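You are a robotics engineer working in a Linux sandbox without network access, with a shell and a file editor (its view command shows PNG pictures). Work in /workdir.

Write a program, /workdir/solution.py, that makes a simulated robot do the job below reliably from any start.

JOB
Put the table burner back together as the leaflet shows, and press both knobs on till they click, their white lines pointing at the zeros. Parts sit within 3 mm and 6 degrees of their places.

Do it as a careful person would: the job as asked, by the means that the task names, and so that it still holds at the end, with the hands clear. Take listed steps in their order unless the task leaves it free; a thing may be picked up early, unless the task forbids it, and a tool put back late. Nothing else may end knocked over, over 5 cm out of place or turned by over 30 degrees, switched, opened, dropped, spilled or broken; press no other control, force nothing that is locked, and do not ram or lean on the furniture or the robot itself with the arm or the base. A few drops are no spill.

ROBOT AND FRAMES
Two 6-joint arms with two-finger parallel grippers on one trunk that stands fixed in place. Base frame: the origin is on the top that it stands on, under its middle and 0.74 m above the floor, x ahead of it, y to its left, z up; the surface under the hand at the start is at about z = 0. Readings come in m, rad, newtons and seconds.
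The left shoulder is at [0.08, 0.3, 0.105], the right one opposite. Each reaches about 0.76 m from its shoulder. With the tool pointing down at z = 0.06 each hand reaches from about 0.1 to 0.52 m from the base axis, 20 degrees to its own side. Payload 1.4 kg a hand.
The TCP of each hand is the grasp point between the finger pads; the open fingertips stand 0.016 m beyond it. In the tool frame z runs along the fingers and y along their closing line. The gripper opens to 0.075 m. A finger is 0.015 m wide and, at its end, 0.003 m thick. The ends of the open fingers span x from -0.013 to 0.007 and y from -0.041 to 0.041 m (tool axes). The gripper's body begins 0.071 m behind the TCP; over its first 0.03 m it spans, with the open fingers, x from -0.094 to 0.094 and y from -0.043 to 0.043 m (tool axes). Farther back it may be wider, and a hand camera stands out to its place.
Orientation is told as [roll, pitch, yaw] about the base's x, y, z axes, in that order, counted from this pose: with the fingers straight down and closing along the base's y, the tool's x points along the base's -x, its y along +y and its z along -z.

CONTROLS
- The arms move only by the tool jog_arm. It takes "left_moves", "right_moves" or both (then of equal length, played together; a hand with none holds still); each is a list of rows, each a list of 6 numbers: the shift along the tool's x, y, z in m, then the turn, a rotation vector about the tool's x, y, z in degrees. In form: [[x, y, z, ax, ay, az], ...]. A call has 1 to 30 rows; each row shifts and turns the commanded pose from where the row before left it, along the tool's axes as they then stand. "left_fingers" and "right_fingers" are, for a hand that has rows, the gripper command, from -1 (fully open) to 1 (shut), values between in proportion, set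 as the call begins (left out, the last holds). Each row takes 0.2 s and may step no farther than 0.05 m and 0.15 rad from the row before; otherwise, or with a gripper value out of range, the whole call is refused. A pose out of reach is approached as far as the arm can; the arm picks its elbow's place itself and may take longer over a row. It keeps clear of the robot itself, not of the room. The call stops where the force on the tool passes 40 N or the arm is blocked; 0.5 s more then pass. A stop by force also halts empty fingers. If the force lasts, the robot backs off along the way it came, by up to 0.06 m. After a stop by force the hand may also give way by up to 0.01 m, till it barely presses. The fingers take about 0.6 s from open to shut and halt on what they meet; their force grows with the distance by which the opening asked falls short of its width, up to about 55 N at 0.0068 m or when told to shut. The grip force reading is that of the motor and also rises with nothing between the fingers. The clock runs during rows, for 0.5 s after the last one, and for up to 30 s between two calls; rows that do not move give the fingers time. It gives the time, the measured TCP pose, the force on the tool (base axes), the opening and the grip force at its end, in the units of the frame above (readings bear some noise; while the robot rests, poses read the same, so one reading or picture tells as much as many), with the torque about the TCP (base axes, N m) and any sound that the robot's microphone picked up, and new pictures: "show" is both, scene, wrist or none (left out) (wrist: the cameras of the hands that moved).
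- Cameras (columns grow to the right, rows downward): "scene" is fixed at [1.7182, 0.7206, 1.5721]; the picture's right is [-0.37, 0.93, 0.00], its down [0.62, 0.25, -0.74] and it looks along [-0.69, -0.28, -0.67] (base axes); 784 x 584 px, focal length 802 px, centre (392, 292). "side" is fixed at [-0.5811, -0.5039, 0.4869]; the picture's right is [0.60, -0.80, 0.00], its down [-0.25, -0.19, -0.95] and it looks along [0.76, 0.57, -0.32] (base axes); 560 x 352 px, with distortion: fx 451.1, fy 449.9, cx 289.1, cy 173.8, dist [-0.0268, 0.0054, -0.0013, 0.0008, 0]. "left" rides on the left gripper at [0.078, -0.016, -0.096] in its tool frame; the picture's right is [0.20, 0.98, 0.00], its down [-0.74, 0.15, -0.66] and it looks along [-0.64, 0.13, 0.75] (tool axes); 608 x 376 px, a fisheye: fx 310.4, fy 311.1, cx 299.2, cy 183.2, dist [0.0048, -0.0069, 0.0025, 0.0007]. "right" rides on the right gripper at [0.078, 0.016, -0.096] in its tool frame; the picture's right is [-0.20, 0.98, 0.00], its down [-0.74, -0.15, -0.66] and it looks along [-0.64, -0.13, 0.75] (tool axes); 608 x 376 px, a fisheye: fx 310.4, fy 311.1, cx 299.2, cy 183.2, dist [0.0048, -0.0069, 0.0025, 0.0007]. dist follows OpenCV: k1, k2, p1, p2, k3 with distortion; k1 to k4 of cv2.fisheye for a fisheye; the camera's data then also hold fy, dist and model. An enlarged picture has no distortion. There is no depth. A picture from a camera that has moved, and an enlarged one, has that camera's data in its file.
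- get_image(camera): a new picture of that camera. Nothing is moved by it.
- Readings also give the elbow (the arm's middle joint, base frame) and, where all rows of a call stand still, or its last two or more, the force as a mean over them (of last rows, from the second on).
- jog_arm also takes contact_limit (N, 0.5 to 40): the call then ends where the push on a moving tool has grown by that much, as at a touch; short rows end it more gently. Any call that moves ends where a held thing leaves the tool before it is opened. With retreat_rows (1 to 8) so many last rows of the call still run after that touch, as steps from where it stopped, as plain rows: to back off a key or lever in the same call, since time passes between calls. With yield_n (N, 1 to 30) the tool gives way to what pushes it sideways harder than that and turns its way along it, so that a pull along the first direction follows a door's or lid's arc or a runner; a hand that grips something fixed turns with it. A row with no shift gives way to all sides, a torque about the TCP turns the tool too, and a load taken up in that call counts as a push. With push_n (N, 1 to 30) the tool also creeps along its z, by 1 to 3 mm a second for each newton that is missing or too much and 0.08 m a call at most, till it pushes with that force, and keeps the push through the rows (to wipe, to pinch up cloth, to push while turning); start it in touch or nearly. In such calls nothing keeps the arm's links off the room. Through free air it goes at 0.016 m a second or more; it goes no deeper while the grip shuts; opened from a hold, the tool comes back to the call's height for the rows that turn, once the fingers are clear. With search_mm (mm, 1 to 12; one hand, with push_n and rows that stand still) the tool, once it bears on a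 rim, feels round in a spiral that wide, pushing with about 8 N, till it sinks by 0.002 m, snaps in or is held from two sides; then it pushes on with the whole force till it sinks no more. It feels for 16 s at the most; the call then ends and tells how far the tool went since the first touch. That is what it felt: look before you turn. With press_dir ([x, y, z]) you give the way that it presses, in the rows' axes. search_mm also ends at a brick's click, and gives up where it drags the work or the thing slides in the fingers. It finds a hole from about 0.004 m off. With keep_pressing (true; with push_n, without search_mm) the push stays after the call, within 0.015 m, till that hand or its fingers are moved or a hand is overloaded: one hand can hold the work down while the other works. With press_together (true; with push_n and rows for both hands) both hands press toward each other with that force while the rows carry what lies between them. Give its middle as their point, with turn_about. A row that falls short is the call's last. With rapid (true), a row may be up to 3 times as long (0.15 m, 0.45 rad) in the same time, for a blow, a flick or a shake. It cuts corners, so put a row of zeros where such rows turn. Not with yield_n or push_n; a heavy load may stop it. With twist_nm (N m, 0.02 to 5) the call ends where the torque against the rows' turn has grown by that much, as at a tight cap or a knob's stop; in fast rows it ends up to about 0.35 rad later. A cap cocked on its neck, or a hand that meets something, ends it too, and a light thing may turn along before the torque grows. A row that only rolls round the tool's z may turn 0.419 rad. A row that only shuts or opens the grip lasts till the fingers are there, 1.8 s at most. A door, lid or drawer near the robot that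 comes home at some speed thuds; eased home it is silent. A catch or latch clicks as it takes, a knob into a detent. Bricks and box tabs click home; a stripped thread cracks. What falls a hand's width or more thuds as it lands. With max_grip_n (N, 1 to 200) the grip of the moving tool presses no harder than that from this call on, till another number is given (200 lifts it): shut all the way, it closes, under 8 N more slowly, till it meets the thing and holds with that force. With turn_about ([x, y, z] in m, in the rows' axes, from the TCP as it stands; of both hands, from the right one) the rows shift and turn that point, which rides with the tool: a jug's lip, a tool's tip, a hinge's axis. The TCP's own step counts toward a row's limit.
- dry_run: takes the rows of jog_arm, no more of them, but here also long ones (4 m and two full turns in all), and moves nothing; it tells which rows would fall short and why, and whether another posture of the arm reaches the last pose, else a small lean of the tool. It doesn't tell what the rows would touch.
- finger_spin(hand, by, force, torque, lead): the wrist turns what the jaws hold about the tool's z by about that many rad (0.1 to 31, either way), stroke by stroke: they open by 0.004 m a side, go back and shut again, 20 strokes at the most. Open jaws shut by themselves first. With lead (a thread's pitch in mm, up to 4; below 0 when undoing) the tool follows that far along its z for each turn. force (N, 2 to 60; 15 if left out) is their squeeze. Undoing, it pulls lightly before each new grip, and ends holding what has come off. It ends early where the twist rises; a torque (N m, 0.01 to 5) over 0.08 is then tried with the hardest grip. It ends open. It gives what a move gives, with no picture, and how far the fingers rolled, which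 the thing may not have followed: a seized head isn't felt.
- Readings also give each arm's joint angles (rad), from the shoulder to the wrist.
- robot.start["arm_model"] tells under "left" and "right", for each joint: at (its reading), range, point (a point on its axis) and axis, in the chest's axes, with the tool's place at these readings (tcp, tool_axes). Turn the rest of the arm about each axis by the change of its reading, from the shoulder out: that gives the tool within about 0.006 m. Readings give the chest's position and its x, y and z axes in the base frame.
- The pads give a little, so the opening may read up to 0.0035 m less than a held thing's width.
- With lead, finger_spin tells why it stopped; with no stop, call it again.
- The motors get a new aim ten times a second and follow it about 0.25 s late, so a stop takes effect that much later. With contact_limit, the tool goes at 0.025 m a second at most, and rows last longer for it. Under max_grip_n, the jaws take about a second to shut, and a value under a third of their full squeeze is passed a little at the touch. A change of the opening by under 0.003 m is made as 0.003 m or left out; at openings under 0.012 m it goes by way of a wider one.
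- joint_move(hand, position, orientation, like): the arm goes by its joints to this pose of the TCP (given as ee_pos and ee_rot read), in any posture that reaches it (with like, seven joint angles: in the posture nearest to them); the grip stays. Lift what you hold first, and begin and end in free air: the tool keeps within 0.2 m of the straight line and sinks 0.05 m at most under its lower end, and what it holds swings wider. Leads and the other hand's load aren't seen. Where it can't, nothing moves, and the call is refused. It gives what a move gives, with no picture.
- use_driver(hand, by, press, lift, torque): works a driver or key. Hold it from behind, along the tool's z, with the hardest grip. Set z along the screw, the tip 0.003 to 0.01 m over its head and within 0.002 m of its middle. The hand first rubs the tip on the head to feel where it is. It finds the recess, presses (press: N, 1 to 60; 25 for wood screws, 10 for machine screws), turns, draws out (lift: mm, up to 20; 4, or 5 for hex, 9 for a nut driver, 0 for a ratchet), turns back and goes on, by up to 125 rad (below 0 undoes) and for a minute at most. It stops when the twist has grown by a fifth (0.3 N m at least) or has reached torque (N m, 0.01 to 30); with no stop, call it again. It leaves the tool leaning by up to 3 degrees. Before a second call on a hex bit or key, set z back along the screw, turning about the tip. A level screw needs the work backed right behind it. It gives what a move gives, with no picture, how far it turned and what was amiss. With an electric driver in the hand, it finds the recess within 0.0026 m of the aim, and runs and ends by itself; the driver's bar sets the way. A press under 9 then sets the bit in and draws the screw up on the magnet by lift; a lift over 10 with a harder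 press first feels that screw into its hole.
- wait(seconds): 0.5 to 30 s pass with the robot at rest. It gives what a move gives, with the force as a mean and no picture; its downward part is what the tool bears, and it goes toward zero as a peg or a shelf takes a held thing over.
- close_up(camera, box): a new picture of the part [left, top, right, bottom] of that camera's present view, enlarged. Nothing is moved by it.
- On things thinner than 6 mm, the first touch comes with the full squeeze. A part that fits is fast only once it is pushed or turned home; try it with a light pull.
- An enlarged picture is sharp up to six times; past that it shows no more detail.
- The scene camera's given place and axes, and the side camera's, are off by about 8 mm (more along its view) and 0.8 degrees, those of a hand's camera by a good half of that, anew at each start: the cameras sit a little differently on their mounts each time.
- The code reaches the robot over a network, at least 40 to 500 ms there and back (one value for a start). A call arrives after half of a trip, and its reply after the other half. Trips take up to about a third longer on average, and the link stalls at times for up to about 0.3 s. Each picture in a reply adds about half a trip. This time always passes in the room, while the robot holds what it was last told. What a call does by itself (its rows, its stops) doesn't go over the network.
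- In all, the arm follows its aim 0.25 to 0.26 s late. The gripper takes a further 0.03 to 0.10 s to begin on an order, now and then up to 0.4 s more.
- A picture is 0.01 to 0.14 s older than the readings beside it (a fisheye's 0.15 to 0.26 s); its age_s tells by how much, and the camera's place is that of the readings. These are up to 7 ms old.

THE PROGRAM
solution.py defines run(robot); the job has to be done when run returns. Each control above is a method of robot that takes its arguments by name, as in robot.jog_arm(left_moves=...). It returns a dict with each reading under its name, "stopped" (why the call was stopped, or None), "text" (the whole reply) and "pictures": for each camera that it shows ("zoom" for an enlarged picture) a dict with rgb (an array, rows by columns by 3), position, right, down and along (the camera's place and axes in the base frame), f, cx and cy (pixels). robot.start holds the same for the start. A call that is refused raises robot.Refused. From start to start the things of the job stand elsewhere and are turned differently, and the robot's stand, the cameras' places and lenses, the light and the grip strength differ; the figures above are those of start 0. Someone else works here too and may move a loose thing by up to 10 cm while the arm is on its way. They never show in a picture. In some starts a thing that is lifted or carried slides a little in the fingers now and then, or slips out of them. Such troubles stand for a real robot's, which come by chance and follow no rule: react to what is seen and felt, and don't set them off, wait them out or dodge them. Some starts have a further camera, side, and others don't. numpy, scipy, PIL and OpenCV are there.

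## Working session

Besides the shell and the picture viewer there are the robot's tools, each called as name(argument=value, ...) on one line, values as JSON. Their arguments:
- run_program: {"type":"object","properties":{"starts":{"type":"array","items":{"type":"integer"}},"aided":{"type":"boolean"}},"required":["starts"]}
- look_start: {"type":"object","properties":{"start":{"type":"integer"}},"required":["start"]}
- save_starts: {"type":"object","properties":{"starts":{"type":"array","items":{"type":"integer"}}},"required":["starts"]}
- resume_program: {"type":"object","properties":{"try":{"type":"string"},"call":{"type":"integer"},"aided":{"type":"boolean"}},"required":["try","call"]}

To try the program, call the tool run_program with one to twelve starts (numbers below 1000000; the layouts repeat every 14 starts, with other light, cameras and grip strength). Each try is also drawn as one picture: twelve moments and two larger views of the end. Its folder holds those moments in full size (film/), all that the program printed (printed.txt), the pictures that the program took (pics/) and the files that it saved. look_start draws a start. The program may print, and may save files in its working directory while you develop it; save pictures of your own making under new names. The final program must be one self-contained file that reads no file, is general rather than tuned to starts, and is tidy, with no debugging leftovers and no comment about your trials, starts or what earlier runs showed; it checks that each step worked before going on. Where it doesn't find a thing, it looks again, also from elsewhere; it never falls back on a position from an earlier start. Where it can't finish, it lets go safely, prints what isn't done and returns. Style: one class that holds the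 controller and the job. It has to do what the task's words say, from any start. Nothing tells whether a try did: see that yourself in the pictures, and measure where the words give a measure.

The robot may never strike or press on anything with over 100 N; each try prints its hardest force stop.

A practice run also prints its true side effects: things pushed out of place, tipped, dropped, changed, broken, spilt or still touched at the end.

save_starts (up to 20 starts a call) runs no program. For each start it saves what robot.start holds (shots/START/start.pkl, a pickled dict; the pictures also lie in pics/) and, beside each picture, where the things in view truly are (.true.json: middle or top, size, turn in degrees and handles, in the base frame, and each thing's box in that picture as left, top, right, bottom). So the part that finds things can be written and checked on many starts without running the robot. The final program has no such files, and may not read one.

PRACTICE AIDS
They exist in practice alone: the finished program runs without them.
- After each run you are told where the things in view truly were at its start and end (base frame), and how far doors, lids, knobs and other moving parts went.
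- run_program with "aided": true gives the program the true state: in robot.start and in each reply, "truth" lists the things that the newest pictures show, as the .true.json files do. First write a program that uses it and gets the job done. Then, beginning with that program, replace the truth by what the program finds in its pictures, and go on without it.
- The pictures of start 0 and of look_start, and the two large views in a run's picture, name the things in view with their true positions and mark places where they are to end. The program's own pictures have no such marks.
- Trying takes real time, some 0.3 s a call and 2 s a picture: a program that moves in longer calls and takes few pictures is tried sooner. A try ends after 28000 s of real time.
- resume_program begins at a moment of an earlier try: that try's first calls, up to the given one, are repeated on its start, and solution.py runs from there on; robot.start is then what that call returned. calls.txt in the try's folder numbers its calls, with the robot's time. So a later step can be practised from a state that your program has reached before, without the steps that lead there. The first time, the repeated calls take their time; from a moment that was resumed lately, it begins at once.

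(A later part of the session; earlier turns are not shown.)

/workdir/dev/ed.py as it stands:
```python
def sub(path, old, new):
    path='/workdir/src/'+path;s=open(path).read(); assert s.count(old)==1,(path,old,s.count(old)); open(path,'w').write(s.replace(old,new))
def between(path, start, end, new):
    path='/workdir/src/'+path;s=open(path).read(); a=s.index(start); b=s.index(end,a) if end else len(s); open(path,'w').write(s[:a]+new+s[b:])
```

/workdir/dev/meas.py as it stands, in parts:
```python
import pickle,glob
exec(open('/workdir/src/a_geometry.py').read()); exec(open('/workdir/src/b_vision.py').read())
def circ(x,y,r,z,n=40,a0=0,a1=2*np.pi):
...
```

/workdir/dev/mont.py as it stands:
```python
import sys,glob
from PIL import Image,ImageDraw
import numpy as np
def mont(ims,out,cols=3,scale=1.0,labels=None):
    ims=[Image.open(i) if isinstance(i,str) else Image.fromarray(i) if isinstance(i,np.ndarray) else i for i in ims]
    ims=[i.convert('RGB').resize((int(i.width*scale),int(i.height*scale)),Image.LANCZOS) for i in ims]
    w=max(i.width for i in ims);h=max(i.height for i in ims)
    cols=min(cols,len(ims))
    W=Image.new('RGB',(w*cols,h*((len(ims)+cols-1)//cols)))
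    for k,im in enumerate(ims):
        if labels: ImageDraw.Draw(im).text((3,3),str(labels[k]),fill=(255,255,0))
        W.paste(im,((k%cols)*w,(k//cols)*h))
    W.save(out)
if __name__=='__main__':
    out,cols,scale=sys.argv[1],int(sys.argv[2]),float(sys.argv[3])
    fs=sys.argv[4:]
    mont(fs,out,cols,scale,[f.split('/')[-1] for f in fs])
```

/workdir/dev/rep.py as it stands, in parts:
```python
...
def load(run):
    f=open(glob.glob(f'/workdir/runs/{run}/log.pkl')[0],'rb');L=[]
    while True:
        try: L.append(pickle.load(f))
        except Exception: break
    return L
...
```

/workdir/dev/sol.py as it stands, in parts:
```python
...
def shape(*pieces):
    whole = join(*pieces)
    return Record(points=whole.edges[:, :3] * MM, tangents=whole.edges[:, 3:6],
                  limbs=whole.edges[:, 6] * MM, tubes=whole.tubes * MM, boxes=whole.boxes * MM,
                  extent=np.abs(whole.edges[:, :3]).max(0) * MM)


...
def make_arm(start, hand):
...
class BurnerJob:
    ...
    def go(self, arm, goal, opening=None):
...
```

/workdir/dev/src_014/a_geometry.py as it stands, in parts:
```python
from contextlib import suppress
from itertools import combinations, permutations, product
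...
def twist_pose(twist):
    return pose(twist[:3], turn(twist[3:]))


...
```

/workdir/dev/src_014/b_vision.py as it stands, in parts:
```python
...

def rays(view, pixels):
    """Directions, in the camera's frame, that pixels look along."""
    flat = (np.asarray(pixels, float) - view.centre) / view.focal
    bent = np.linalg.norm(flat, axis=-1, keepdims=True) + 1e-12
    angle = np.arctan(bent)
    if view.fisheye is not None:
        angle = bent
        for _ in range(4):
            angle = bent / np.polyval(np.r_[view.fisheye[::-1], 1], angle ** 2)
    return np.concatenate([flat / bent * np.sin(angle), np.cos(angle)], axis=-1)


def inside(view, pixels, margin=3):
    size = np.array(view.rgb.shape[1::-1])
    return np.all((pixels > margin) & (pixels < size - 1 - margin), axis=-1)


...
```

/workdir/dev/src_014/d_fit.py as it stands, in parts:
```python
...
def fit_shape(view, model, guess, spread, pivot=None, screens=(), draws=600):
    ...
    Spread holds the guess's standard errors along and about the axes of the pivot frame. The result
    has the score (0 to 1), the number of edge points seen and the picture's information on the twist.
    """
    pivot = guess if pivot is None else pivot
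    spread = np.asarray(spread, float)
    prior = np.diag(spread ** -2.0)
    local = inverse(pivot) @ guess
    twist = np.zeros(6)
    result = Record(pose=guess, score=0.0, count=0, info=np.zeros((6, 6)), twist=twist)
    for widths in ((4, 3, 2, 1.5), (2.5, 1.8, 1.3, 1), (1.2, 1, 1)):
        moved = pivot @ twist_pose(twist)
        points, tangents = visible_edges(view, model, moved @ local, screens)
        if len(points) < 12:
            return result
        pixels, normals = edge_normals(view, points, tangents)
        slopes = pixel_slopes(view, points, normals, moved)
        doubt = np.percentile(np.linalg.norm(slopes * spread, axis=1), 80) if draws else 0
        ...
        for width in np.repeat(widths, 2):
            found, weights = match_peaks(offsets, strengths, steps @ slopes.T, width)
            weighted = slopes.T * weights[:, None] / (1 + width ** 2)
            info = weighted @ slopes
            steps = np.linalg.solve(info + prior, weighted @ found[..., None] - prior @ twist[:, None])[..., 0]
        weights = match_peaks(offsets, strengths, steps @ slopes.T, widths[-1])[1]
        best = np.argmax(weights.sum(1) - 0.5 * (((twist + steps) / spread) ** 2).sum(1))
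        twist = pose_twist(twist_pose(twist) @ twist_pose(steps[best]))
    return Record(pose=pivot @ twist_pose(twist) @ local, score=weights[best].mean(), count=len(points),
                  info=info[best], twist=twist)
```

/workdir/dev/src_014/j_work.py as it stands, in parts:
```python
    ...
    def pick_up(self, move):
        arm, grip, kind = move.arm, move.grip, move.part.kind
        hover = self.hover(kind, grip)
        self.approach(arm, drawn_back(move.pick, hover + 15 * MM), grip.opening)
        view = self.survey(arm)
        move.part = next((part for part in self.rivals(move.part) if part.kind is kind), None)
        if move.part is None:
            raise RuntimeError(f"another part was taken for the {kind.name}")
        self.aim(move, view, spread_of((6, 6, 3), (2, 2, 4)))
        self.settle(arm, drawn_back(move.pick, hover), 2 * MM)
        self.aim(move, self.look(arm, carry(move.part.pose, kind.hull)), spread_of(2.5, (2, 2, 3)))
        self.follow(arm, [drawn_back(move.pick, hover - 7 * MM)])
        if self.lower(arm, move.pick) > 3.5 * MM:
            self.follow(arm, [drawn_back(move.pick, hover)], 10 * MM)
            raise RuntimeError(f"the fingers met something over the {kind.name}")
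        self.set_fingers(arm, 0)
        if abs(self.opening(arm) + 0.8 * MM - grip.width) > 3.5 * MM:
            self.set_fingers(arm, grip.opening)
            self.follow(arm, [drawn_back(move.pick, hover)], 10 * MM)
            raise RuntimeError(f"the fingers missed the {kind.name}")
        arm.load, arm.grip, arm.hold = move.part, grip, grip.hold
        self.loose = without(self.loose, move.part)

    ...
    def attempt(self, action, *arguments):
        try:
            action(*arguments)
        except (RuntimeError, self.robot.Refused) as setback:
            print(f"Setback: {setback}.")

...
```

```bash
cd /workdir && ./build.sh && python - <<'EOF'
import ast,re,collections
src=open('solution.py').read();t=ast.parse(src)
names=[n.name for n in ast.walk(t) if isinstance(n,(ast.FunctionDef,ast.ClassDef))]
names+=[x.id for n in t.body if isinstance(n,ast.Assign) for x in n.targets if isinstance(x,ast.Name)]
names+=[a.asname or a.name for n in t.body if isinstance(n,(ast.Import,ast.ImportFrom)) for a in n.names]
for n in names:
    if len(re.findall(r'\b'+n+r'\b',src))<2: print('unused',n)
print(len(src.splitlines()))
print([ (i+1,l) for i,l in enumerate(src.splitlines()) if '#' in l and '----' not in l])
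print(re.findall(r'\.twist\b',src))
EOF
python -m pyflakes solution.py 2>&1 | head; cat build.sh
```

```text
unused rays
unused run
unused __init__
1620
[(168, "# Given in mm about the middle of each thing's underside. An edge is a row of point, tangent and,"), (169, '# for the outline of an upright cylinder, its signed radius. Solids hide edges and block paths.'), (277, "# A finger's cross-sections in the tool frame, mm: z, near x, far x, inner y, outer y."), (348, "# In the leaflet's order."), (743, "# Standard errors of what an arm's readings don't tell: each joint's offset and give, the twist of"), (744, "# the arm's foot, the lasting twist of its tool and the play that changes with posture and load."), (869, "# Stances to look from: azimuth toward the arm's own side, radius, lean and roll. The surveys cover"), (870, '# the table between the arms and the trays, the sweeps what is left.')]
[]
python3.13: No module named pyflakes
#!/bin/bash
cd /workdir && cat src/[a-y]*.py > dev/sol.py && cp dev/sol.py solution.py
for f in "$@"; do cat "$f" >> solution.py; done
```

```bash
cd /workdir/dev && cat > e1.py <<'EOF'
from ed import *
between('b_vision.py','def rays(view, pixels):','def inside','')
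sub('d_fit.py',', info=np.zeros((6, 6)), twist=twist)',', info=np.zeros((6, 6)))')
sub('d_fit.py','''    return Record(pose=pivot @ twist_pose(twist) @ local, score=weights[best].mean(), count=len(points),
                  info=info[best], twist=twist)''','''    return Record(pose=pivot @ twist_pose(twist) @ local, score=weights[best].mean(), count=len(points),
                  info=info[best])''')
sub('a_geometry.py','from contextlib import suppress','''"""Puts the table burner back together: drip rings, bodies, crowns, caps, pan supports, then the knobs.

Every thing is found by fitting its shape to the edges in the pictures of the cameras on the hands. Each
part is measured where it lies, again in the hand over its seat, and once more after it is let go.
"""
from contextlib import suppress''')
sub('j_work.py','except (RuntimeError, self.robot.Refused) as setback:','except (RuntimeError, ValueError, self.robot.Refused) as setback:')
sub('j_work.py','f"the fingers met something over the {kind.name}"','f"the fingers didn\'t get down to the {kind.name}"')
EOF
PYTHONPATH=. python e1.py; cd .. && ./build.sh && python -c "import solution" && cp -r src dev/src_015
```

```text
(no output)
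```

run_program(starts=[100,101,102,103,104,105,106,107,108,109,110,111])

```text
start 100: the program ran to its end; ended at 685 s after 403 calls; force stops 0; side effects: none; picture: runs/015_start100/film.png
truly, at the start (base frame, m): table burner middle [0.303, 0.062, 0.033], turned 159.0 degrees; drip ring middle [0.27, 0.451, 0.011], turned -88.0 degrees; large burner body middle [0.467, 0.333, 0.022], turned -88.0 degrees; large flame crown middle [0.39, -0.225, 0.012], turned -91.0 degrees; large burner cap middle [0.299, 0.326, 0.011], turned -88.0 degrees; pan support middle [0.427, 0.453, 0.031], turned -88.0 degrees; drip ring middle [0.281, -0.351, 0.011], turned -91.0 degrees; small burner body middle [0.475, -0.227, 0.022], turned -91.0 degrees; small flame crown middle [0.382, 0.329, 0.012], turned -88.0 degrees; small burner cap middle [0.307, -0.224, 0.011], turned -91.0 degrees; pan support middle [0.438, -0.348, 0.031], turned -91.0 degrees; gas knob middle [0.231, 0.346, 0.016], turned -53.0 degrees; gas knob middle [0.253, -0.252, 0.016], turned 90.0 degrees; right burner tray middle [0.364, -0.3, 0.007], turned -91.0 degrees; left burner tray middle [0.354, 0.403, 0.007], turned -88.0 degrees; burner leaflet middle [0.649, 0.092, 0.133], turned -90.0 degrees
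truly, at the end (base frame, m): table burner middle [0.303, 0.062, 0.033], turned 159.0 degrees; drip ring middle [0.221, 0.065, 0.057], turned 144.0 degrees; large burner body middle [0.366, 0.008, 0.052], turned -124.0 degrees; large flame crown middle [0.366, 0.009, 0.073], turned -83.0 degrees; large burner cap middle [0.366, 0.009, 0.082], turned -49.0 degrees; pan support middle [0.221, 0.064, 0.071], turned 159.0 degrees; drip ring middle [0.367, 0.008, 0.057], turned 55.0 degrees; small burner body middle [0.22, 0.065, 0.052], turned -37.0 degrees; small flame crown middle [0.221, 0.065, 0.073], turned 56.0 degrees; small burner cap middle [0.221, 0.064, 0.082], turned -128.0 degrees; pan support middle [0.366, 0.008, 0.071], turned -21.0 degrees; gas knob middle [0.404, 0.109, 0.065], turned 159.0 degrees; gas knob middle [0.259, 0.165, 0.065], turned 159.0 degrees; red staff t-shirt middle [0.188, -0.587, 0.044], its own corners (two of the hem, then the upper outer ends) [[0.179, -0.493, 0.005], [0.207, -0.597, 0.002], [0.058, -0.506, 0.012], [0.247, -0.517, 0.001]], the middle of its top edge [0.155, -0.698, 0.005], 12% lying open; left burner tray middle [0.354, 0.403, 0.007], turned -88.0 degrees; right burner tray middle [0.364, -0.3, 0.007], turned -91.0 degrees
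The burner is put together.

start 101: the program ran to its end; ended at 719 s after 421 calls; force stops 0; side effects: none; picture: runs/015_start101/film.png
truly, at the start (base frame, m): table burner middle [0.363, 0.137, 0.033], turned -179.0 degrees; drip ring middle [0.269, 0.478, 0.011], turned -86.0 degrees; large burner body middle [0.469, 0.364, 0.022], turned -86.0 degrees; large flame crown middle [0.39, -0.195, 0.012], turned -92.0 degrees; large burner cap middle [0.301, 0.353, 0.011], turned -86.0 degrees; pan support middle [0.426, 0.484, 0.031], turned -86.0 degrees; drip ring middle [0.279, -0.319, 0.011], turned -92.0 degrees; small burner body middle [0.475, -0.198, 0.022], turned -92.0 degrees; small flame crown middle [0.384, 0.359, 0.012], turned -86.0 degrees; small burner cap middle [0.307, -0.193, 0.011], turned -92.0 degrees; pan support middle [0.437, -0.319, 0.031], turned -92.0 degrees; gas knob middle [0.233, 0.371, 0.016], turned -51.0 degrees; gas knob middle [0.248, -0.206, 0.016], turned -116.0 degrees; right burner tray middle [0.363, -0.27, 0.007], turned -92.0 degrees; left burner tray middle [0.354, 0.432, 0.007], turned -86.0 degrees; burner leaflet middle [0.645, 0.1, 0.133], turned -90.0 degrees
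truly, at the end (base frame, m): table burner middle [0.363, 0.137, 0.033], turned -179.0 degrees; drip ring middle [0.442, 0.111, 0.057], turned -179.0 degrees; large burner body middle [0.442, 0.111, 0.052], turned -130.0 degrees; large flame crown middle [0.442, 0.11, 0.073], turned 165.0 degrees; large burner cap middle [0.442, 0.11, 0.082], turned -145.0 degrees; pan support middle [0.442, 0.11, 0.071], turned -180.0 degrees; drip ring middle [0.285, 0.108, 0.057], turned 61.0 degrees; small burner body middle [0.286, 0.109, 0.052], turned -75.0 degrees; small flame crown middle [0.286, 0.109, 0.073], turned -160.0 degrees; small burner cap middle [0.287, 0.109, 0.082], turned 120.0 degrees; pan support middle [0.287, 0.107, 0.071], turned 1.0 degrees; gas knob middle [0.284, 0.216, 0.065], turned -180.0 degrees; gas knob middle [0.44, 0.218, 0.065], turned -179.0 degrees; red staff t-shirt middle [0.188, -0.537, 0.044], its own corners (two of the hem, then the upper outer ends) [[0.179, -0.443, 0.005], [0.207, -0.547, 0.002], [0.058, -0.456, 0.012], [0.247, -0.467, 0.001]], the middle of its top edge [0.155, -0.648, 0.005], 12% lying open; left burner tray middle [0.354, 0.432, 0.007], turned -86.0 degrees; right burner tray middle [0.363, -0.27, 0.007], turned -92.0 degrees
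The burner is put together.

start 102: the program ran to its end; ended at 728 s after 415 calls; force stops 0; side effects: none; picture: runs/015_start102/film.png
truly, at the start (base frame, m): table burner middle [0.263, 0.039, 0.033], turned 173.0 degrees; drip ring middle [0.272, 0.419, 0.011], turned -97.0 degrees; large burner body middle [0.448, 0.27, 0.022], turned -97.0 degrees; large flame crown middle [0.393, -0.218, 0.012], turned -96.0 degrees; large burner cap middle [0.281, 0.29, 0.011], turned -97.0 degrees; pan support middle [0.427, 0.396, 0.031], turned -97.0 degrees; drip ring middle [0.274, -0.334, 0.011], turned -96.0 degrees; small burner body middle [0.478, -0.227, 0.022], turned -96.0 degrees; small flame crown middle [0.363, 0.28, 0.012], turned -97.0 degrees; small burner cap middle [0.31, -0.21, 0.011], turned -96.0 degrees; pan support middle [0.43, -0.345, 0.031], turned -96.0 degrees; gas knob middle [0.217, 0.321, 0.016], turned -62.0 degrees; gas knob middle [0.249, -0.244, 0.016], turned -86.0 degrees; right burner tray middle [0.361, -0.29, 0.007], turned -96.0 degrees; left burner tray middle [0.347, 0.358, 0.007], turned -97.0 degrees; burner leaflet middle [0.639, 0.117, 0.133], turned -90.0 degrees
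truly, at the end (base frame, m): table burner middle [0.263, 0.039, 0.033], turned 173.0 degrees; drip ring middle [0.338, 0.003, 0.057], turned 100.0 degrees; large burner body middle [0.338, 0.002, 0.052], turned -149.0 degrees; large flame crown middle [0.338, 0.002, 0.073], turned -28.0 degrees; large burner cap middle [0.337, 0.001, 0.082], turned -164.0 degrees; pan support middle [0.182, 0.021, 0.071], turned 173.0 degrees; drip ring middle [0.182, 0.021, 0.057], turned -114.0 degrees; small burner body middle [0.182, 0.021, 0.052], turned -43.0 degrees; small flame crown middle [0.182, 0.021, 0.073], turned 32.0 degrees; small burner cap middle [0.182, 0.021, 0.082], turned -57.0 degrees; pan support middle [0.337, 0.003, 0.071], turned -7.0 degrees; gas knob middle [0.196, 0.128, 0.065], turned 173.0 degrees; gas knob middle [0.351, 0.109, 0.065], turned 174.0 degrees; red staff t-shirt middle [0.188, -0.587, 0.044], its own corners (two of the hem, then the upper outer ends) [[0.179, -0.493, 0.005], [0.207, -0.597, 0.002], [0.058, -0.506, 0.012], [0.247, -0.517, 0.001]], the middle of its top edge [0.155, -0.698, 0.005], 12% lying open; left burner tray middle [0.347, 0.358, 0.007], turned -97.0 degrees; right burner tray middle [0.361, -0.29, 0.007], turned -96.0 degrees
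The burner is put together.

start 103: the program ran to its end; ended at 590 s after 403 calls; force stops 0; side effects: none; picture: runs/015_start103/film.png
truly, at the start (base frame, m): table burner middle [0.321, 0.044, 0.033], turned -130.0 degrees; drip ring middle [0.246, 0.455, 0.011], turned -86.0 degrees; large burner body middle [0.447, 0.342, 0.022], turned -86.0 degrees; large flame crown middle [0.385, -0.226, 0.012], turned -90.0 degrees; large burner cap middle [0.279, 0.33, 0.011], turned -86.0 degrees; pan support middle [0.403, 0.461, 0.031], turned -86.0 degrees; drip ring middle [0.277, -0.352, 0.011], turned -90.0 degrees; small burner body middle [0.47, -0.226, 0.022], turned -90.0 degrees; small flame crown middle [0.362, 0.336, 0.012], turned -86.0 degrees; small burner cap middle [0.302, -0.225, 0.011], turned -90.0 degrees; pan support middle [0.434, -0.348, 0.031], turned -90.0 degrees; gas knob middle [0.211, 0.348, 0.016], turned -51.0 degrees; gas knob middle [0.242, -0.268, 0.016], turned -171.0 degrees; right burner tray middle [0.359, -0.3, 0.007], turned -90.0 degrees; left burner tray middle [0.332, 0.409, 0.007], turned -86.0 degrees; burner leaflet middle [0.645, 0.028, 0.133], turned -90.0 degrees
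truly, at the end (base frame, m): table burner middle [0.321, 0.044, 0.033], turned -130.0 degrees; drip ring middle [0.393, 0.086, 0.057], turned -176.0 degrees; large burner body middle [0.393, 0.085, 0.052], turned -141.0 degrees; large flame crown middle [0.394, 0.085, 0.073], turned -130.0 degrees; large burner cap middle [0.393, 0.085, 0.082], turned -66.0 degrees; pan support middle [0.393, 0.086, 0.071], turned -130.0 degrees; drip ring middle [0.292, -0.035, 0.057], turned 49.0 degrees; small burner body middle [0.291, -0.034, 0.052], turned -56.0 degrees; small flame crown middle [0.29, -0.034, 0.073], turned -96.0 degrees; small burner cap middle [0.29, -0.034, 0.082], turned -84.0 degrees; pan support middle [0.291, -0.033, 0.071], turned -40.0 degrees; gas knob middle [0.31, 0.155, 0.065], turned -131.0 degrees; gas knob middle [0.21, 0.036, 0.065], turned -130.0 degrees; red staff t-shirt middle [0.188, -0.587, 0.044], its own corners (two of the hem, then the upper outer ends) [[0.179, -0.493, 0.005], [0.207, -0.597, 0.002], [0.058, -0.506, 0.012], [0.247, -0.517, 0.001]], the middle of its top edge [0.155, -0.698, 0.005], 12% lying open; left burner tray middle [0.332, 0.409, 0.007], turned -86.0 degrees; right burner tray middle [0.359, -0.3, 0.007], turned -90.0 degrees
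The burner is put together.

start 104: the program ran to its end; ended at 690 s after 397 calls; force stops 0; side effects: none; picture: runs/015_start104/film.png
truly, at the start (base frame, m): table burner middle [0.288, 0.021, 0.033], turned 21.0 degrees; drip ring middle [0.269, 0.41, 0.011], turned -87.0 degrees; large burner body middle [0.467, 0.293, 0.022], turned -87.0 degrees; large flame crown middle [0.401, -0.256, 0.012], turned -95.0 degrees; large burner cap middle [0.299, 0.285, 0.011], turned -87.0 degrees; pan support middle [0.427, 0.413, 0.031], turned -87.0 degrees; drip ring middle [0.283, -0.372, 0.011], turned -95.0 degrees; small burner body middle [0.486, -0.264, 0.022], turned -95.0 degrees; small flame crown middle [0.382, 0.289, 0.012], turned -87.0 degrees; small burner cap middle [0.319, -0.248, 0.011], turned -95.0 degrees; pan support middle [0.44, -0.382, 0.031], turned -95.0 degrees; gas knob middle [0.231, 0.304, 0.016], turned -52.0 degrees; gas knob middle [0.239, -0.251, 0.016], turned -126.0 degrees; right burner tray middle [0.369, -0.328, 0.007], turned -95.0 degrees; left burner tray middle [0.354, 0.362, 0.007], turned -87.0 degrees; burner leaflet middle [0.645, 0.05, 0.133], turned -90.0 degrees
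truly, at the end (base frame, m): table burner middle [0.288, 0.021, 0.033], turned 21.0 degrees; drip ring middle [0.351, 0.076, 0.057], turned 126.0 degrees; large burner body middle [0.205, 0.02, 0.052], turned 54.0 degrees; large flame crown middle [0.205, 0.02, 0.073], turned 134.0 degrees; large burner cap middle [0.204, 0.02, 0.082], turned 39.0 degrees; pan support middle [0.351, 0.076, 0.071], turned -159.0 degrees; drip ring middle [0.204, 0.02, 0.057], turned -78.0 degrees; small burner body middle [0.351, 0.075, 0.052], turned -44.0 degrees; small flame crown middle [0.351, 0.075, 0.073], turned -142.0 degrees; small burner cap middle [0.352, 0.076, 0.082], turned -104.0 degrees; pan support middle [0.205, 0.02, 0.071], turned 20.0 degrees; gas knob middle [0.389, -0.026, 0.065], turned 20.0 degrees; gas knob middle [0.243, -0.081, 0.065], turned 21.0 degrees; red staff t-shirt middle [0.188, -0.587, 0.044], its own corners (two of the hem, then the upper outer ends) [[0.179, -0.493, 0.005], [0.207, -0.597, 0.002], [0.058, -0.506, 0.012], [0.247, -0.517, 0.001]], the middle of its top edge [0.155, -0.698, 0.005], 12% lying open; left burner tray middle [0.354, 0.362, 0.007], turned -87.0 degrees; right burner tray middle [0.369, -0.328, 0.007], turned -95.0 degrees
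The burner is put together.

start 105: the program ran to its end; ended at 638 s after 416 calls; force stops 0; side effects: none; picture: runs/015_start105/film.png
truly, at the start (base frame, m): table burner middle [0.295, -0.06, 0.033], turned -140.0 degrees; drip ring middle [0.265, 0.409, 0.011], turned -102.0 degrees; large burner body middle [0.426, 0.245, 0.022], turned -102.0 degrees; large flame crown middle [0.4, -0.32, 0.012], turned -90.0 degrees; large burner cap middle [0.262, 0.28, 0.011], turned -102.0 degrees; pan support middle [0.417, 0.371, 0.031], turned -102.0 degrees; drip ring middle [0.293, -0.447, 0.011], turned -90.0 degrees; small burner body middle [0.485, -0.32, 0.022], turned -90.0 degrees; small flame crown middle [0.343, 0.262, 0.012], turned -102.0 degrees; small burner cap middle [0.317, -0.32, 0.011], turned -90.0 degrees; pan support middle [0.45, -0.442, 0.031], turned -90.0 degrees; gas knob middle [0.201, 0.316, 0.016], turned -67.0 degrees; gas knob middle [0.171, -0.373, 0.012], turned 41.0 degrees; left burner tray middle [0.334, 0.341, 0.007], turned -102.0 degrees; right burner tray middle [0.375, -0.395, 0.007], turned -90.0 degrees; burner leaflet middle [0.645, -0.05, 0.133], turned -90.0 degrees
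truly, at the end (base frame, m): table burner middle [0.295, -0.06, 0.033], turned -140.0 degrees; drip ring middle [0.374, -0.031, 0.057], turned 98.0 degrees; large burner body middle [0.373, -0.032, 0.052], turned 177.0 degrees; large flame crown middle [0.374, -0.032, 0.073], turned 115.0 degrees; large burner cap middle [0.373, -0.031, 0.082], turned 132.0 degrees; pan support middle [0.374, -0.031, 0.071], turned 130.0 degrees; drip ring middle [0.254, -0.132, 0.057], turned 56.0 degrees; small burner body middle [0.253, -0.132, 0.052], turned -80.0 degrees; small flame crown middle [0.254, -0.132, 0.073], turned 178.0 degrees; small burner cap middle [0.254, -0.132, 0.082], turned 100.0 degrees; pan support middle [0.254, -0.131, 0.071], turned 40.0 degrees; gas knob middle [0.304, 0.051, 0.065], turned -140.0 degrees; gas knob middle [0.184, -0.048, 0.065], turned -141.0 degrees; left burner tray middle [0.334, 0.341, 0.007], turned -102.0 degrees; right burner tray middle [0.375, -0.395, 0.007], turned -90.0 degrees; red staff t-shirt middle [0.188, -0.687, 0.044], its own corners (two of the hem, then the upper outer ends) [[0.179, -0.593, 0.005], [0.207, -0.697, 0.002], [0.058, -0.606, 0.012], [0.247, -0.617, 0.001]], the middle of its top edge [0.155, -0.798, 0.005], 12% lying open
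The burner is put together.

start 106: the program ran to its end; ended at 641 s after 415 calls; force stops 0; side effects: none; picture: runs/015_start106/film.png
truly, at the start (base frame, m): table burner middle [0.289, 0.068, 0.033], turned -165.0 degrees; drip ring middle [0.282, 0.452, 0.011], turned -97.0 degrees; large burner body middle [0.457, 0.303, 0.022], turned -97.0 degrees; large flame crown middle [0.376, -0.225, 0.012], turned -89.0 degrees; large burner cap middle [0.291, 0.323, 0.011], turned -97.0 degrees; pan support middle [0.437, 0.428, 0.031], turned -97.0 degrees; drip ring middle [0.271, -0.354, 0.011], turned -89.0 degrees; small burner body middle [0.461, -0.224, 0.022], turned -89.0 degrees; small flame crown middle [0.373, 0.313, 0.012], turned -97.0 degrees; small burner cap middle [0.293, -0.226, 0.011], turned -89.0 degrees; pan support middle [0.428, -0.347, 0.031], turned -89.0 degrees; gas knob middle [0.227, 0.353, 0.016], turned -62.0 degrees; gas knob middle [0.233, -0.237, 0.016], turned -151.0 degrees; right burner tray middle [0.352, -0.301, 0.007], turned -89.0 degrees; left burner tray middle [0.357, 0.39, 0.007], turned -97.0 degrees; burner leaflet middle [0.645, 0.05, 0.133], turned -90.0 degrees
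truly, at the end (base frame, m): table burner middle [0.289, 0.068, 0.033], turned -165.0 degrees; drip ring middle [0.373, 0.06, 0.057], turned 107.0 degrees; large burner body middle [0.372, 0.06, 0.052], turned -142.0 degrees; large flame crown middle [0.372, 0.06, 0.073], turned -29.0 degrees; large burner cap middle [0.372, 0.06, 0.082], turned -161.0 degrees; pan support middle [0.371, 0.06, 0.071], turned -165.0 degrees; drip ring middle [0.221, 0.02, 0.057], turned -148.0 degrees; small burner body middle [0.22, 0.02, 0.052], turned 125.0 degrees; small flame crown middle [0.219, 0.019, 0.073], turned 12.0 degrees; small burner cap middle [0.219, 0.019, 0.082], turned 168.0 degrees; pan support middle [0.22, 0.021, 0.071], turned 15.0 degrees; gas knob middle [0.344, 0.165, 0.065], turned -166.0 degrees; gas knob middle [0.193, 0.125, 0.065], turned -165.0 degrees; red staff t-shirt middle [0.188, -0.587, 0.044], its own corners (two of the hem, then the upper outer ends) [[0.179, -0.493, 0.005], [0.207, -0.597, 0.002], [0.058, -0.506, 0.012], [0.247, -0.517, 0.001]], the middle of its top edge [0.155, -0.698, 0.005], 12% lying open; left burner tray middle [0.357, 0.39, 0.007], turned -97.0 degrees; right burner tray middle [0.352, -0.301, 0.007], turned -89.0 degrees
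The burner is put together.

start 107: the program ran to its end; ended at 782 s after 441 calls; force stops 0; side effects: none; picture: runs/015_start107/film.png
truly, at the start (base frame, m): table burner middle [0.26, -0.15, 0.033], turned 81.0 degrees; drip ring middle [0.316, 0.303, 0.011], turned -99.0 degrees; large burner body middle [0.485, 0.147, 0.022], turned -99.0 degrees; large flame crown middle [0.4, -0.42, 0.012], turned -90.0 degrees; large burner cap middle [0.319, 0.174, 0.011], turned -99.0 degrees; pan support middle [0.47, 0.273, 0.031], turned -99.0 degrees; drip ring middle [0.293, -0.547, 0.011], turned -90.0 degrees; small burner body middle [0.485, -0.42, 0.022], turned -90.0 degrees; small flame crown middle [0.401, 0.161, 0.012], turned -99.0 degrees; small burner cap middle [0.317, -0.42, 0.011], turned -90.0 degrees; pan support middle [0.45, -0.542, 0.031], turned -90.0 degrees; gas knob middle [0.257, 0.208, 0.016], turned -64.0 degrees; gas knob middle [0.059, -0.459, 0.012], turned 36.0 degrees; left burner tray middle [0.389, 0.239, 0.007], turned -99.0 degrees; right burner tray middle [0.375, -0.495, 0.007], turned -90.0 degrees; burner leaflet middle [0.645, -0.15, 0.133], turned -90.0 degrees
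truly, at the end (base frame, m): table burner middle [0.26, -0.15, 0.033], turned 81.0 degrees; drip ring middle [0.245, -0.07, 0.057], turned -110.0 degrees; large burner body middle [0.221, -0.223, 0.052], turned 161.0 degrees; large flame crown middle [0.22, -0.222, 0.073], turned -160.0 degrees; large burner cap middle [0.22, -0.223, 0.082], turned -169.0 degrees; pan support middle [0.246, -0.068, 0.071], turned 171.0 degrees; drip ring middle [0.219, -0.224, 0.057], turned -66.0 degrees; small burner body middle [0.245, -0.068, 0.052], turned -25.0 degrees; small flame crown middle [0.244, -0.069, 0.073], turned 11.0 degrees; small burner cap middle [0.244, -0.068, 0.082], turned -55.0 degrees; pan support middle [0.22, -0.223, 0.071], turned -9.0 degrees; gas knob middle [0.351, -0.086, 0.065], turned 81.0 degrees; gas knob middle [0.327, -0.24, 0.065], turned 81.0 degrees; right burner tray middle [0.375, -0.495, 0.007], turned -90.0 degrees; left burner tray middle [0.389, 0.239, 0.007], turned -99.0 degrees; red staff t-shirt middle [0.188, -0.787, 0.044], its own corners (two of the hem, then the upper outer ends) [[0.179, -0.693, 0.005], [0.207, -0.797, 0.002], [0.058, -0.706, 0.012], [0.247, -0.717, 0.001]], the middle of its top edge [0.155, -0.898, 0.005], 12% lying open
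The burner is put together.

start 108: the program ran to its end; ended at 774 s after 431 calls; force stops 0; side effects: none; picture: runs/015_start108/film.png
truly, at the start (base frame, m): table burner middle [0.338, 0.1, 0.033], turned -103.0 degrees; drip ring middle [0.274, 0.549, 0.011], turned -100.0 degrees; large burner body middle [0.44, 0.39, 0.022], turned -100.0 degrees; large flame crown middle [0.4, -0.17, 0.012], turned -90.0 degrees; large burner cap middle [0.275, 0.42, 0.011], turned -100.0 degrees; pan support middle [0.428, 0.516, 0.031], turned -100.0 degrees; drip ring middle [0.293, -0.297, 0.011], turned -90.0 degrees; small burner body middle [0.485, -0.17, 0.022], turned -90.0 degrees; small flame crown middle [0.357, 0.405, 0.012], turned -100.0 degrees; small burner cap middle [0.317, -0.17, 0.011], turned -90.0 degrees; pan support middle [0.45, -0.292, 0.031], turned -90.0 degrees; gas knob middle [0.213, 0.455, 0.016], turned -65.0 degrees; gas knob middle [0.168, -0.204, 0.012], turned -9.0 degrees; right burner tray middle [0.375, -0.245, 0.007], turned -90.0 degrees; left burner tray middle [0.345, 0.484, 0.007], turned -100.0 degrees; burner leaflet middle [0.645, 0.1, 0.133], turned -90.0 degrees
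truly, at the end (base frame, m): table burner middle [0.338, 0.1, 0.033], turned -103.0 degrees; drip ring middle [0.383, 0.17, 0.057], turned 166.0 degrees; large burner body middle [0.383, 0.169, 0.052], turned 37.0 degrees; large flame crown middle [0.383, 0.169, 0.073], turned -88.0 degrees; large burner cap middle [0.382, 0.17, 0.082], turned -114.0 degrees; pan support middle [0.383, 0.17, 0.071], turned 167.0 degrees; drip ring middle [0.347, 0.017, 0.057], turned 47.0 degrees; small burner body middle [0.346, 0.018, 0.052], turned 92.0 degrees; small flame crown middle [0.346, 0.017, 0.073], turned 36.0 degrees; small burner cap middle [0.347, 0.017, 0.082], turned -13.0 degrees; pan support middle [0.348, 0.018, 0.071], turned -13.0 degrees; gas knob middle [0.278, 0.195, 0.065], turned -103.0 degrees; gas knob middle [0.242, 0.043, 0.065], turned -103.0 degrees; red staff t-shirt middle [0.188, -0.537, 0.044], its own corners (two of the hem, then the upper outer ends) [[0.179, -0.443, 0.005], [0.207, -0.547, 0.002], [0.058, -0.456, 0.012], [0.247, -0.467, 0.001]], the middle of its top edge [0.155, -0.648, 0.005], 12% lying open; left burner tray middle [0.345, 0.484, 0.007], turned -100.0 degrees; right burner tray middle [0.375, -0.245, 0.007], turned -90.0 degrees
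The burner is put together.

start 109: the program ran to its end; ended at 682 s after 427 calls; force stops 0; side effects: none; picture: runs/015_start109/film.png
truly, at the start (base frame, m): table burner middle [0.276, 0.045, 0.033], turned -150.0 degrees; drip ring middle [0.276, 0.429, 0.011], turned -88.0 degrees; large burner body middle [0.473, 0.31, 0.022], turned -88.0 degrees; large flame crown middle [0.4, -0.22, 0.012], turned -90.0 degrees; large burner cap middle [0.305, 0.303, 0.011], turned -88.0 degrees; pan support middle [0.433, 0.43, 0.031], turned -88.0 degrees; drip ring middle [0.293, -0.347, 0.011], turned -90.0 degrees; small burner body middle [0.485, -0.22, 0.022], turned -90.0 degrees; small flame crown middle [0.388, 0.306, 0.012], turned -88.0 degrees; small burner cap middle [0.317, -0.22, 0.011], turned -90.0 degrees; pan support middle [0.45, -0.342, 0.031], turned -90.0 degrees; gas knob middle [0.237, 0.324, 0.016], turned -53.0 degrees; gas knob middle [0.156, -0.235, 0.012], turned -63.0 degrees; right burner tray middle [0.375, -0.295, 0.007], turned -90.0 degrees; left burner tray middle [0.36, 0.38, 0.007], turned -88.0 degrees; burner leaflet middle [0.645, 0.05, 0.133], turned -90.0 degrees
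truly, at the end (base frame, m): table burner middle [0.276, 0.045, 0.033], turned -150.0 degrees; drip ring middle [0.222, -0.019, 0.057], turned -102.0 degrees; large burner body middle [0.358, 0.06, 0.052], turned -134.0 degrees; large flame crown middle [0.358, 0.06, 0.073], turned -31.0 degrees; large burner cap middle [0.358, 0.06, 0.082], turned -58.0 degrees; pan support middle [0.358, 0.059, 0.071], turned -150.0 degrees; drip ring middle [0.357, 0.058, 0.057], turned 60.0 degrees; small burner body middle [0.222, -0.018, 0.052], turned 135.0 degrees; small flame crown middle [0.222, -0.017, 0.073], turned 46.0 degrees; small burner cap middle [0.223, -0.016, 0.082], turned -17.0 degrees; pan support middle [0.222, -0.018, 0.071], turned 30.0 degrees; gas knob middle [0.168, 0.076, 0.065], turned -151.0 degrees; gas knob middle [0.304, 0.153, 0.065], turned -151.0 degrees; red staff t-shirt middle [0.188, -0.587, 0.044], its own corners (two of the hem, then the upper outer ends) [[0.179, -0.493, 0.005], [0.207, -0.597, 0.002], [0.058, -0.506, 0.012], [0.247, -0.517, 0.001]], the middle of its top edge [0.155, -0.698, 0.005], 12% lying open; left burner tray middle [0.36, 0.38, 0.007], turned -88.0 degrees; right burner tray middle [0.375, -0.295, 0.007], turned -90.0 degrees
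Setback: the drip ring slipped out of the left hand.
The burner is put together.

start 110: the program ran to its end; ended at 724 s after 454 calls; force stops 0; side effects: none; picture: runs/015_start110/film.png
truly, at the start (base frame, m): table burner middle [0.268, 0.093, 0.033], turned 167.0 degrees; drip ring middle [0.256, 0.481, 0.011], turned -91.0 degrees; large burner body middle [0.446, 0.351, 0.022], turned -91.0 degrees; large flame crown middle [0.382, -0.234, 0.012], turned -86.0 degrees; large burner cap middle [0.278, 0.354, 0.011], turned -91.0 degrees; pan support middle [0.412, 0.474, 0.031], turned -91.0 degrees; drip ring middle [0.284, -0.368, 0.011], turned -86.0 degrees; small burner body middle [0.467, -0.228, 0.022], turned -86.0 degrees; small flame crown middle [0.361, 0.353, 0.012], turned -91.0 degrees; small burner cap middle [0.299, -0.239, 0.011], turned -86.0 degrees; pan support middle [0.44, -0.352, 0.031], turned -86.0 degrees; gas knob middle [0.211, 0.378, 0.016], turned -56.0 degrees; gas knob middle [0.234, -0.267, 0.016], turned -121.0 degrees; right burner tray middle [0.362, -0.31, 0.007], turned -86.0 degrees; left burner tray middle [0.337, 0.428, 0.007], turned -91.0 degrees; burner leaflet middle [0.637, 0.068, 0.133], turned -87.0 degrees
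truly, at the end (base frame, m): table burner middle [0.268, 0.093, 0.033], turned 167.0 degrees; drip ring middle [0.338, 0.048, 0.057], turned 168.0 degrees; large burner body middle [0.338, 0.048, 0.052], turned -179.0 degrees; large flame crown middle [0.337, 0.048, 0.073], turned -114.0 degrees; large burner cap middle [0.337, 0.048, 0.082], turned -133.0 degrees; pan support middle [0.186, 0.083, 0.071], turned 167.0 degrees; drip ring middle [0.185, 0.083, 0.057], turned -55.0 degrees; small burner body middle [0.186, 0.083, 0.052], turned -24.0 degrees; small flame crown middle [0.186, 0.083, 0.073], turned -150.0 degrees; small burner cap middle [0.186, 0.083, 0.088], turned 70.0 degrees; pan support middle [0.338, 0.047, 0.071], turned -13.0 degrees; gas knob middle [0.21, 0.188, 0.065], turned 167.0 degrees; gas knob middle [0.362, 0.153, 0.065], turned 167.0 degrees; left burner tray middle [0.337, 0.428, 0.007], turned -91.0 degrees; red staff t-shirt middle [0.188, -0.587, 0.044], its own corners (two of the hem, then the upper outer ends) [[0.179, -0.493, 0.005], [0.207, -0.597, 0.002], [0.058, -0.506, 0.012], [0.247, -0.517, 0.001]], the middle of its top edge [0.155, -0.698, 0.005], 12% lying open; right burner tray middle [0.362, -0.31, 0.007], turned -86.0 degrees
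Setback: the small flame crown slipped out of the left hand.
Setback: the small burner cap slipped out of the right hand.
The burner is put together.

start 111: the program ran to its end; ended at 704 s after 429 calls; force stops 0; side effects: none; picture: runs/015_start111/film.png
truly, at the start (base frame, m): table burner middle [0.296, 0.051, 0.033], turned 166.0 degrees; drip ring middle [0.221, 0.47, 0.011], turned -90.0 degrees; large burner body middle [0.414, 0.344, 0.022], turned -90.0 degrees; large flame crown middle [0.339, -0.181, 0.012], turned -87.0 degrees; large burner cap middle [0.246, 0.343, 0.011], turned -90.0 degrees; pan support middle [0.378, 0.465, 0.031], turned -90.0 degrees; drip ring middle [0.238, -0.313, 0.011], turned -87.0 degrees; small burner body middle [0.424, -0.177, 0.022], turned -87.0 degrees; small flame crown middle [0.329, 0.343, 0.012], turned -90.0 degrees; small burner cap middle [0.256, -0.185, 0.011], turned -87.0 degrees; pan support middle [0.395, -0.3, 0.031], turned -87.0 degrees; gas knob middle [0.179, 0.366, 0.016], turned -55.0 degrees; gas knob middle [0.183, -0.199, 0.016], turned -144.0 degrees; right burner tray middle [0.318, -0.257, 0.007], turned -87.0 degrees; left burner tray middle [0.304, 0.418, 0.007], turned -90.0 degrees; burner leaflet middle [0.595, 0.1, 0.133], turned -90.0 degrees
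truly, at the end (base frame, m): table burner middle [0.296, 0.051, 0.033], turned 166.0 degrees; drip ring middle [0.214, 0.043, 0.057], turned 171.0 degrees; large burner body middle [0.365, 0.005, 0.052], turned 166.0 degrees; large flame crown middle [0.365, 0.005, 0.073], turned -116.0 degrees; large burner cap middle [0.364, 0.005, 0.082], turned 17.0 degrees; pan support middle [0.366, 0.006, 0.071], turned 166.0 degrees; drip ring middle [0.366, 0.004, 0.057], turned 70.0 degrees; small flame crown middle [0.213, 0.042, 0.073], turned 32.0 degrees; small burner cap middle [0.213, 0.042, 0.082], turned 139.0 degrees; pan support middle [0.215, 0.043, 0.071], turned -14.0 degrees; gas knob middle [0.392, 0.11, 0.065], turned 166.0 degrees; gas knob middle [0.24, 0.147, 0.065], turned 166.0 degrees; left burner tray middle [0.304, 0.418, 0.007], turned -90.0 degrees; red staff t-shirt middle [0.138, -0.537, 0.044], its own corners (two of the hem, then the upper outer ends) [[0.129, -0.443, 0.005], [0.157, -0.547, 0.002], [0.008, -0.456, 0.012], [0.197, -0.467, 0.001]], the middle of its top edge [0.105, -0.648, 0.005], 12% lying open; right burner tray middle [0.318, -0.257, 0.007], turned -87.0 degrees; wash arm middle [0.247, 0.448, -0.231], turned 0.0 degrees
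The burner is put together.
```

```bash
cd /workdir; ls runs/015_start110/pics | grep png | wc -l; grep -n -i "left the tool\|thud" runs/015_start110/calls.txt | cut -c1-200; sed -n 280,345p runs/015_start110/calls.txt | cut -c1-130; ls runs/015_start110/pics | grep png | tr '\n' ' ' | cut -c900-2200
```

```text
122
280 431.7 s get_image
281 435.4 s jog_arm
282 435.5 s close_up
283 436.4 s jog_arm
284 437.6 s jog_arm
285 438.8 s jog_arm
286 440.6 s jog_arm
287 441.4 s jog_arm
288 444.6 s jog_arm
289 445.6 s jog_arm
290 445.7 s get_image
291 453.6 s jog_arm
292 454.6 s jog_arm
293 454.7 s get_image
294 464.9 s jog_arm
295 465.9 s jog_arm
296 465.9 s get_image
297 473.4 s jog_arm
298 474.6 s jog_arm
299 474.8 s get_image
300 477.8 s jog_arm
301 477.9 s close_up
302 478.8 s jog_arm
303 480.1 s jog_arm
304 481.8 s jog_arm
305 483.8 s jog_arm
306 488.2 s jog_arm
307 489.2 s jog_arm
308 489.3 s close_up
309 490.7 s jog_arm
310 491.7 s jog_arm
311 491.8 s close_up
312 492.7 s jog_arm
313 493.5 s jog_arm
314 494.6 s jog_arm
315 494.6 s close_up
316 496.0 s jog_arm
317 497.4 s jog_arm
318 497.5 s close_up
319 499.1 s jog_arm
320 505.6 s jog_arm
321 506.6 s jog_arm
322 509.3 s jog_arm
323 510.3 s jog_arm
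324 510.4 s get_image
325 513.2 s jog_arm
326 513.3 s close_up
327 514.2 s jog_arm
328 516.2 s jog_arm
329 517.4 s jog_arm
330 520.1 s jog_arm
331 524.9 s jog_arm
332 526.7 s jog_arm
333 526.8 s get_image
334 528.2 s jog_arm
335 529.2 s jog_arm
336 530.2 s jog_arm
337 530.3 s get_image
338 531.3 s jog_arm
339 532.4 s jog_arm
340 533.4 s jog_arm
341 533.5 s get_image
342 534.9 s jog_arm
343 536.5 s jog_arm
344 536.5 s close_up
345 538.0 s jog_arm
ng 258_left.png 262_left.png 264_zoom.png 271_zoom.png 276_zoom.png 281_zoom.png 284_zoom.png 290_left.png 292_zoom.png 299_zoom.png 302_zoom.png 304_zoom.png 309_zoom.png 312_zoom.png 318_right.png 321_zoom.png 329_right.png 332_right.png 336_right.png 339_right.png 341_zoom.png 348_zoom.png 352_zoom.png 356_zoom.png 359_zoom.png 365_left.png 367_zoom.png 375_left.png 379_left.png 383_left.png 386_zoom.png 394_right.png 396_zoom.png 403_zoom.png 407_zoom.png 410_zoom.png 414_zoom.png 417_zoom.png 423_left.png 425_zoom.png 434_zoom.png 438_zoom.png 445_zoom.png 452_right.png 454_zoom.png 461_zoom.png 473_left.png 475_zoom.png 482_zoom.png 484_zoom.png 486_zoom.png 493_zoom.png 497_zoom.png 500_zoom.png 
```

```bash
cd /workdir && cat > dev/mm.py <<'EOF'
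"""mm.py out cols height files..."""
import sys,cv2,numpy as np
out,cols,h=sys.argv[1],int(sys.argv[2]),int(sys.argv[3]);ims=[]
for f in sys.argv[4:]:
    im=cv2.imread(f);im=cv2.resize(im,(int(im.shape[1]*h/im.shape[0]),h),interpolation=cv2.INTER_AREA);cv2.putText(im,f.split('/')[-1][:9],(4,16),0,.55,(0,0,255),2);ims.append(im)
rows=[np.hstack(ims[k:k+cols]) for k in range(0,len(ims),cols)];w=max(r.shape[1] for r in rows)
cv2.imwrite(out,np.vstack([np.pad(r,((0,0),(0,w-r.shape[1]),(0,0))) for r in rows]))
EOF
cd runs/015_start110/pics && python /workdir/dev/mm.py /workdir/dev/o.png 4 330 321_zoom.png 329_right.png 332_right.png 341_zoom.png 339_right.png 348_zoom.png 356_zoom.png 359_zoom.png
```

```text
(no output)
```

View /workdir/dev/o.png

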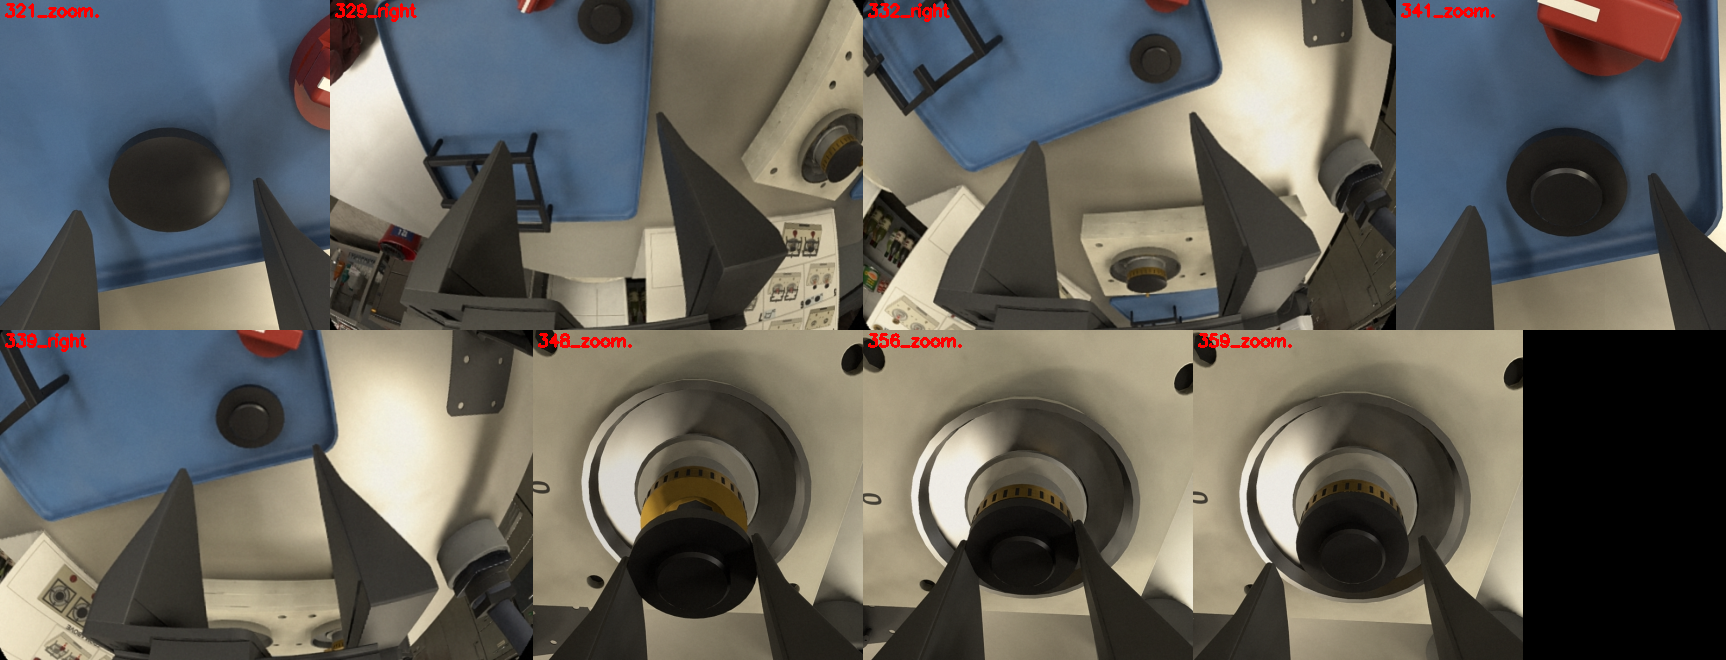

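```bash
cd /workdir/dev && cat > dr.py <<'EOF'
"""how dropped parts landed"""
from rep import *
import sys,os,re
for d in sorted(glob.glob('/workdir/runs/0*_start*')):
    run=os.path.basename(d)
    if not os.path.exists(d+'/log.pkl') or 'slipped' not in open(d+'/printed.txt').read(): continue
    L=load(run);names=re.findall(r'the (.*) slipped',open(d+'/printed.txt').read())
    for i,(n,kw,r) in enumerate(L):
        if 'left the tool' in r.get('text','') and names:
            name=names.pop(0);h='left' if 'left_moves' in kw else 'right';p=np.array(r[h+'_ee_pos']);got=None
            for j in range(i+1,min(i+25,len(L))):
                c=[t for t in L[j][2].get('truth') or [] if name in t['name'] and np.linalg.norm(np.array(t['centre'])[:2]-p[:2])<.15]
                if c: got=min(c,key=lambda t:np.linalg.norm(np.array(t['centre'])[:2]-p[:2]));break
            print(run,i,name,'tcp',p.round(3),len(kw[h+'_moves']),r.get('heard'),'->',got and (got['centre'],got['tilt']))
EOF
python dr.py; python - <<'EOF'
from rep import *
L=load('014_start9');print(L[182][2]['stopped'])
a=make_arm(L[0][2],'left');print(a.limits,a.links,a.points,a.wrist,a.at,a.signs,a.home_angles)
EOF
```

```text
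010_start3 115 drip ring tcp [0.21 0.47 0.09] 7 None -> ([0.252, 0.456, 0.011], 0)
010_start6 309 pan support tcp [ 0.39 -0.37  0.11] 10 None -> ([0.443, -0.382, 0.031], 0)
010_start7 269 pan support tcp [ 0.33 -0.2   0.17] 30 None -> ([0.356, -0.177, 0.052], 26)
011_start10 277 small flame crown tcp [0.36 0.41 0.07] 9 None -> ([0.356, 0.405, 0.012], 0)
011_start7 145 large burner body tcp [0.42 0.24 0.08] 7 None -> ([0.426, 0.243, 0.022], 0)
011_start8 223 small flame crown tcp [0.38 0.32 0.09] 8 None -> ([0.372, 0.313, 0.012], 0)
013_start15 318 pan support tcp [0.37 0.42 0.13] 9 None -> ([0.434, 0.414, 0.031], 0)
013_start20 90 drip ring tcp [0.28 0.36 0.08] 7 None -> ([0.267, 0.41, 0.011], 0)
013_start20 103 drip ring tcp [0.28 0.36 0.09] 7 None -> ([0.266, 0.406, 0.011], 0)
013_start25 111 drip ring tcp [0.29 0.38 0.1 ] 7 None -> ([0.269, 0.407, 0.011], 0)
014_start34 407 pan support tcp [ 0.38 -0.4   0.13] 9 None -> ([0.454, -0.395, 0.031], 0)
014_start9 182 large burner body tcp [0.48 0.14 0.1 ] 7 None -> ([0.482, 0.145, 0.022], 0)
stopped in row 6 (left hand): the held thing left the tool; the commanded pose is now the measured one
[[-2.58  3.02]
 [-1.54  2.06]
 [ 0.03  3.05]
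 [-1.54  1.54]
 [ 0.03  3.11]
 [-2.06  2.06]] [0.26 0.25 0.07] [[0.06 0.3  0.06]
 [0.08 0.3  0.11]
 [0.19 0.3  0.34]
 [0.44 0.3  0.38]
 [0.48 0.3  0.3 ]
 [0.44 0.3  0.27]] [-0.04 -0.   -0.17] [0.   0.44 1.25 1.46 1.57 0.01] [-1.  1.  1.  1.  1. -1.] [-0.    0.44  1.01 -1.44 -0.   -0.01]
```

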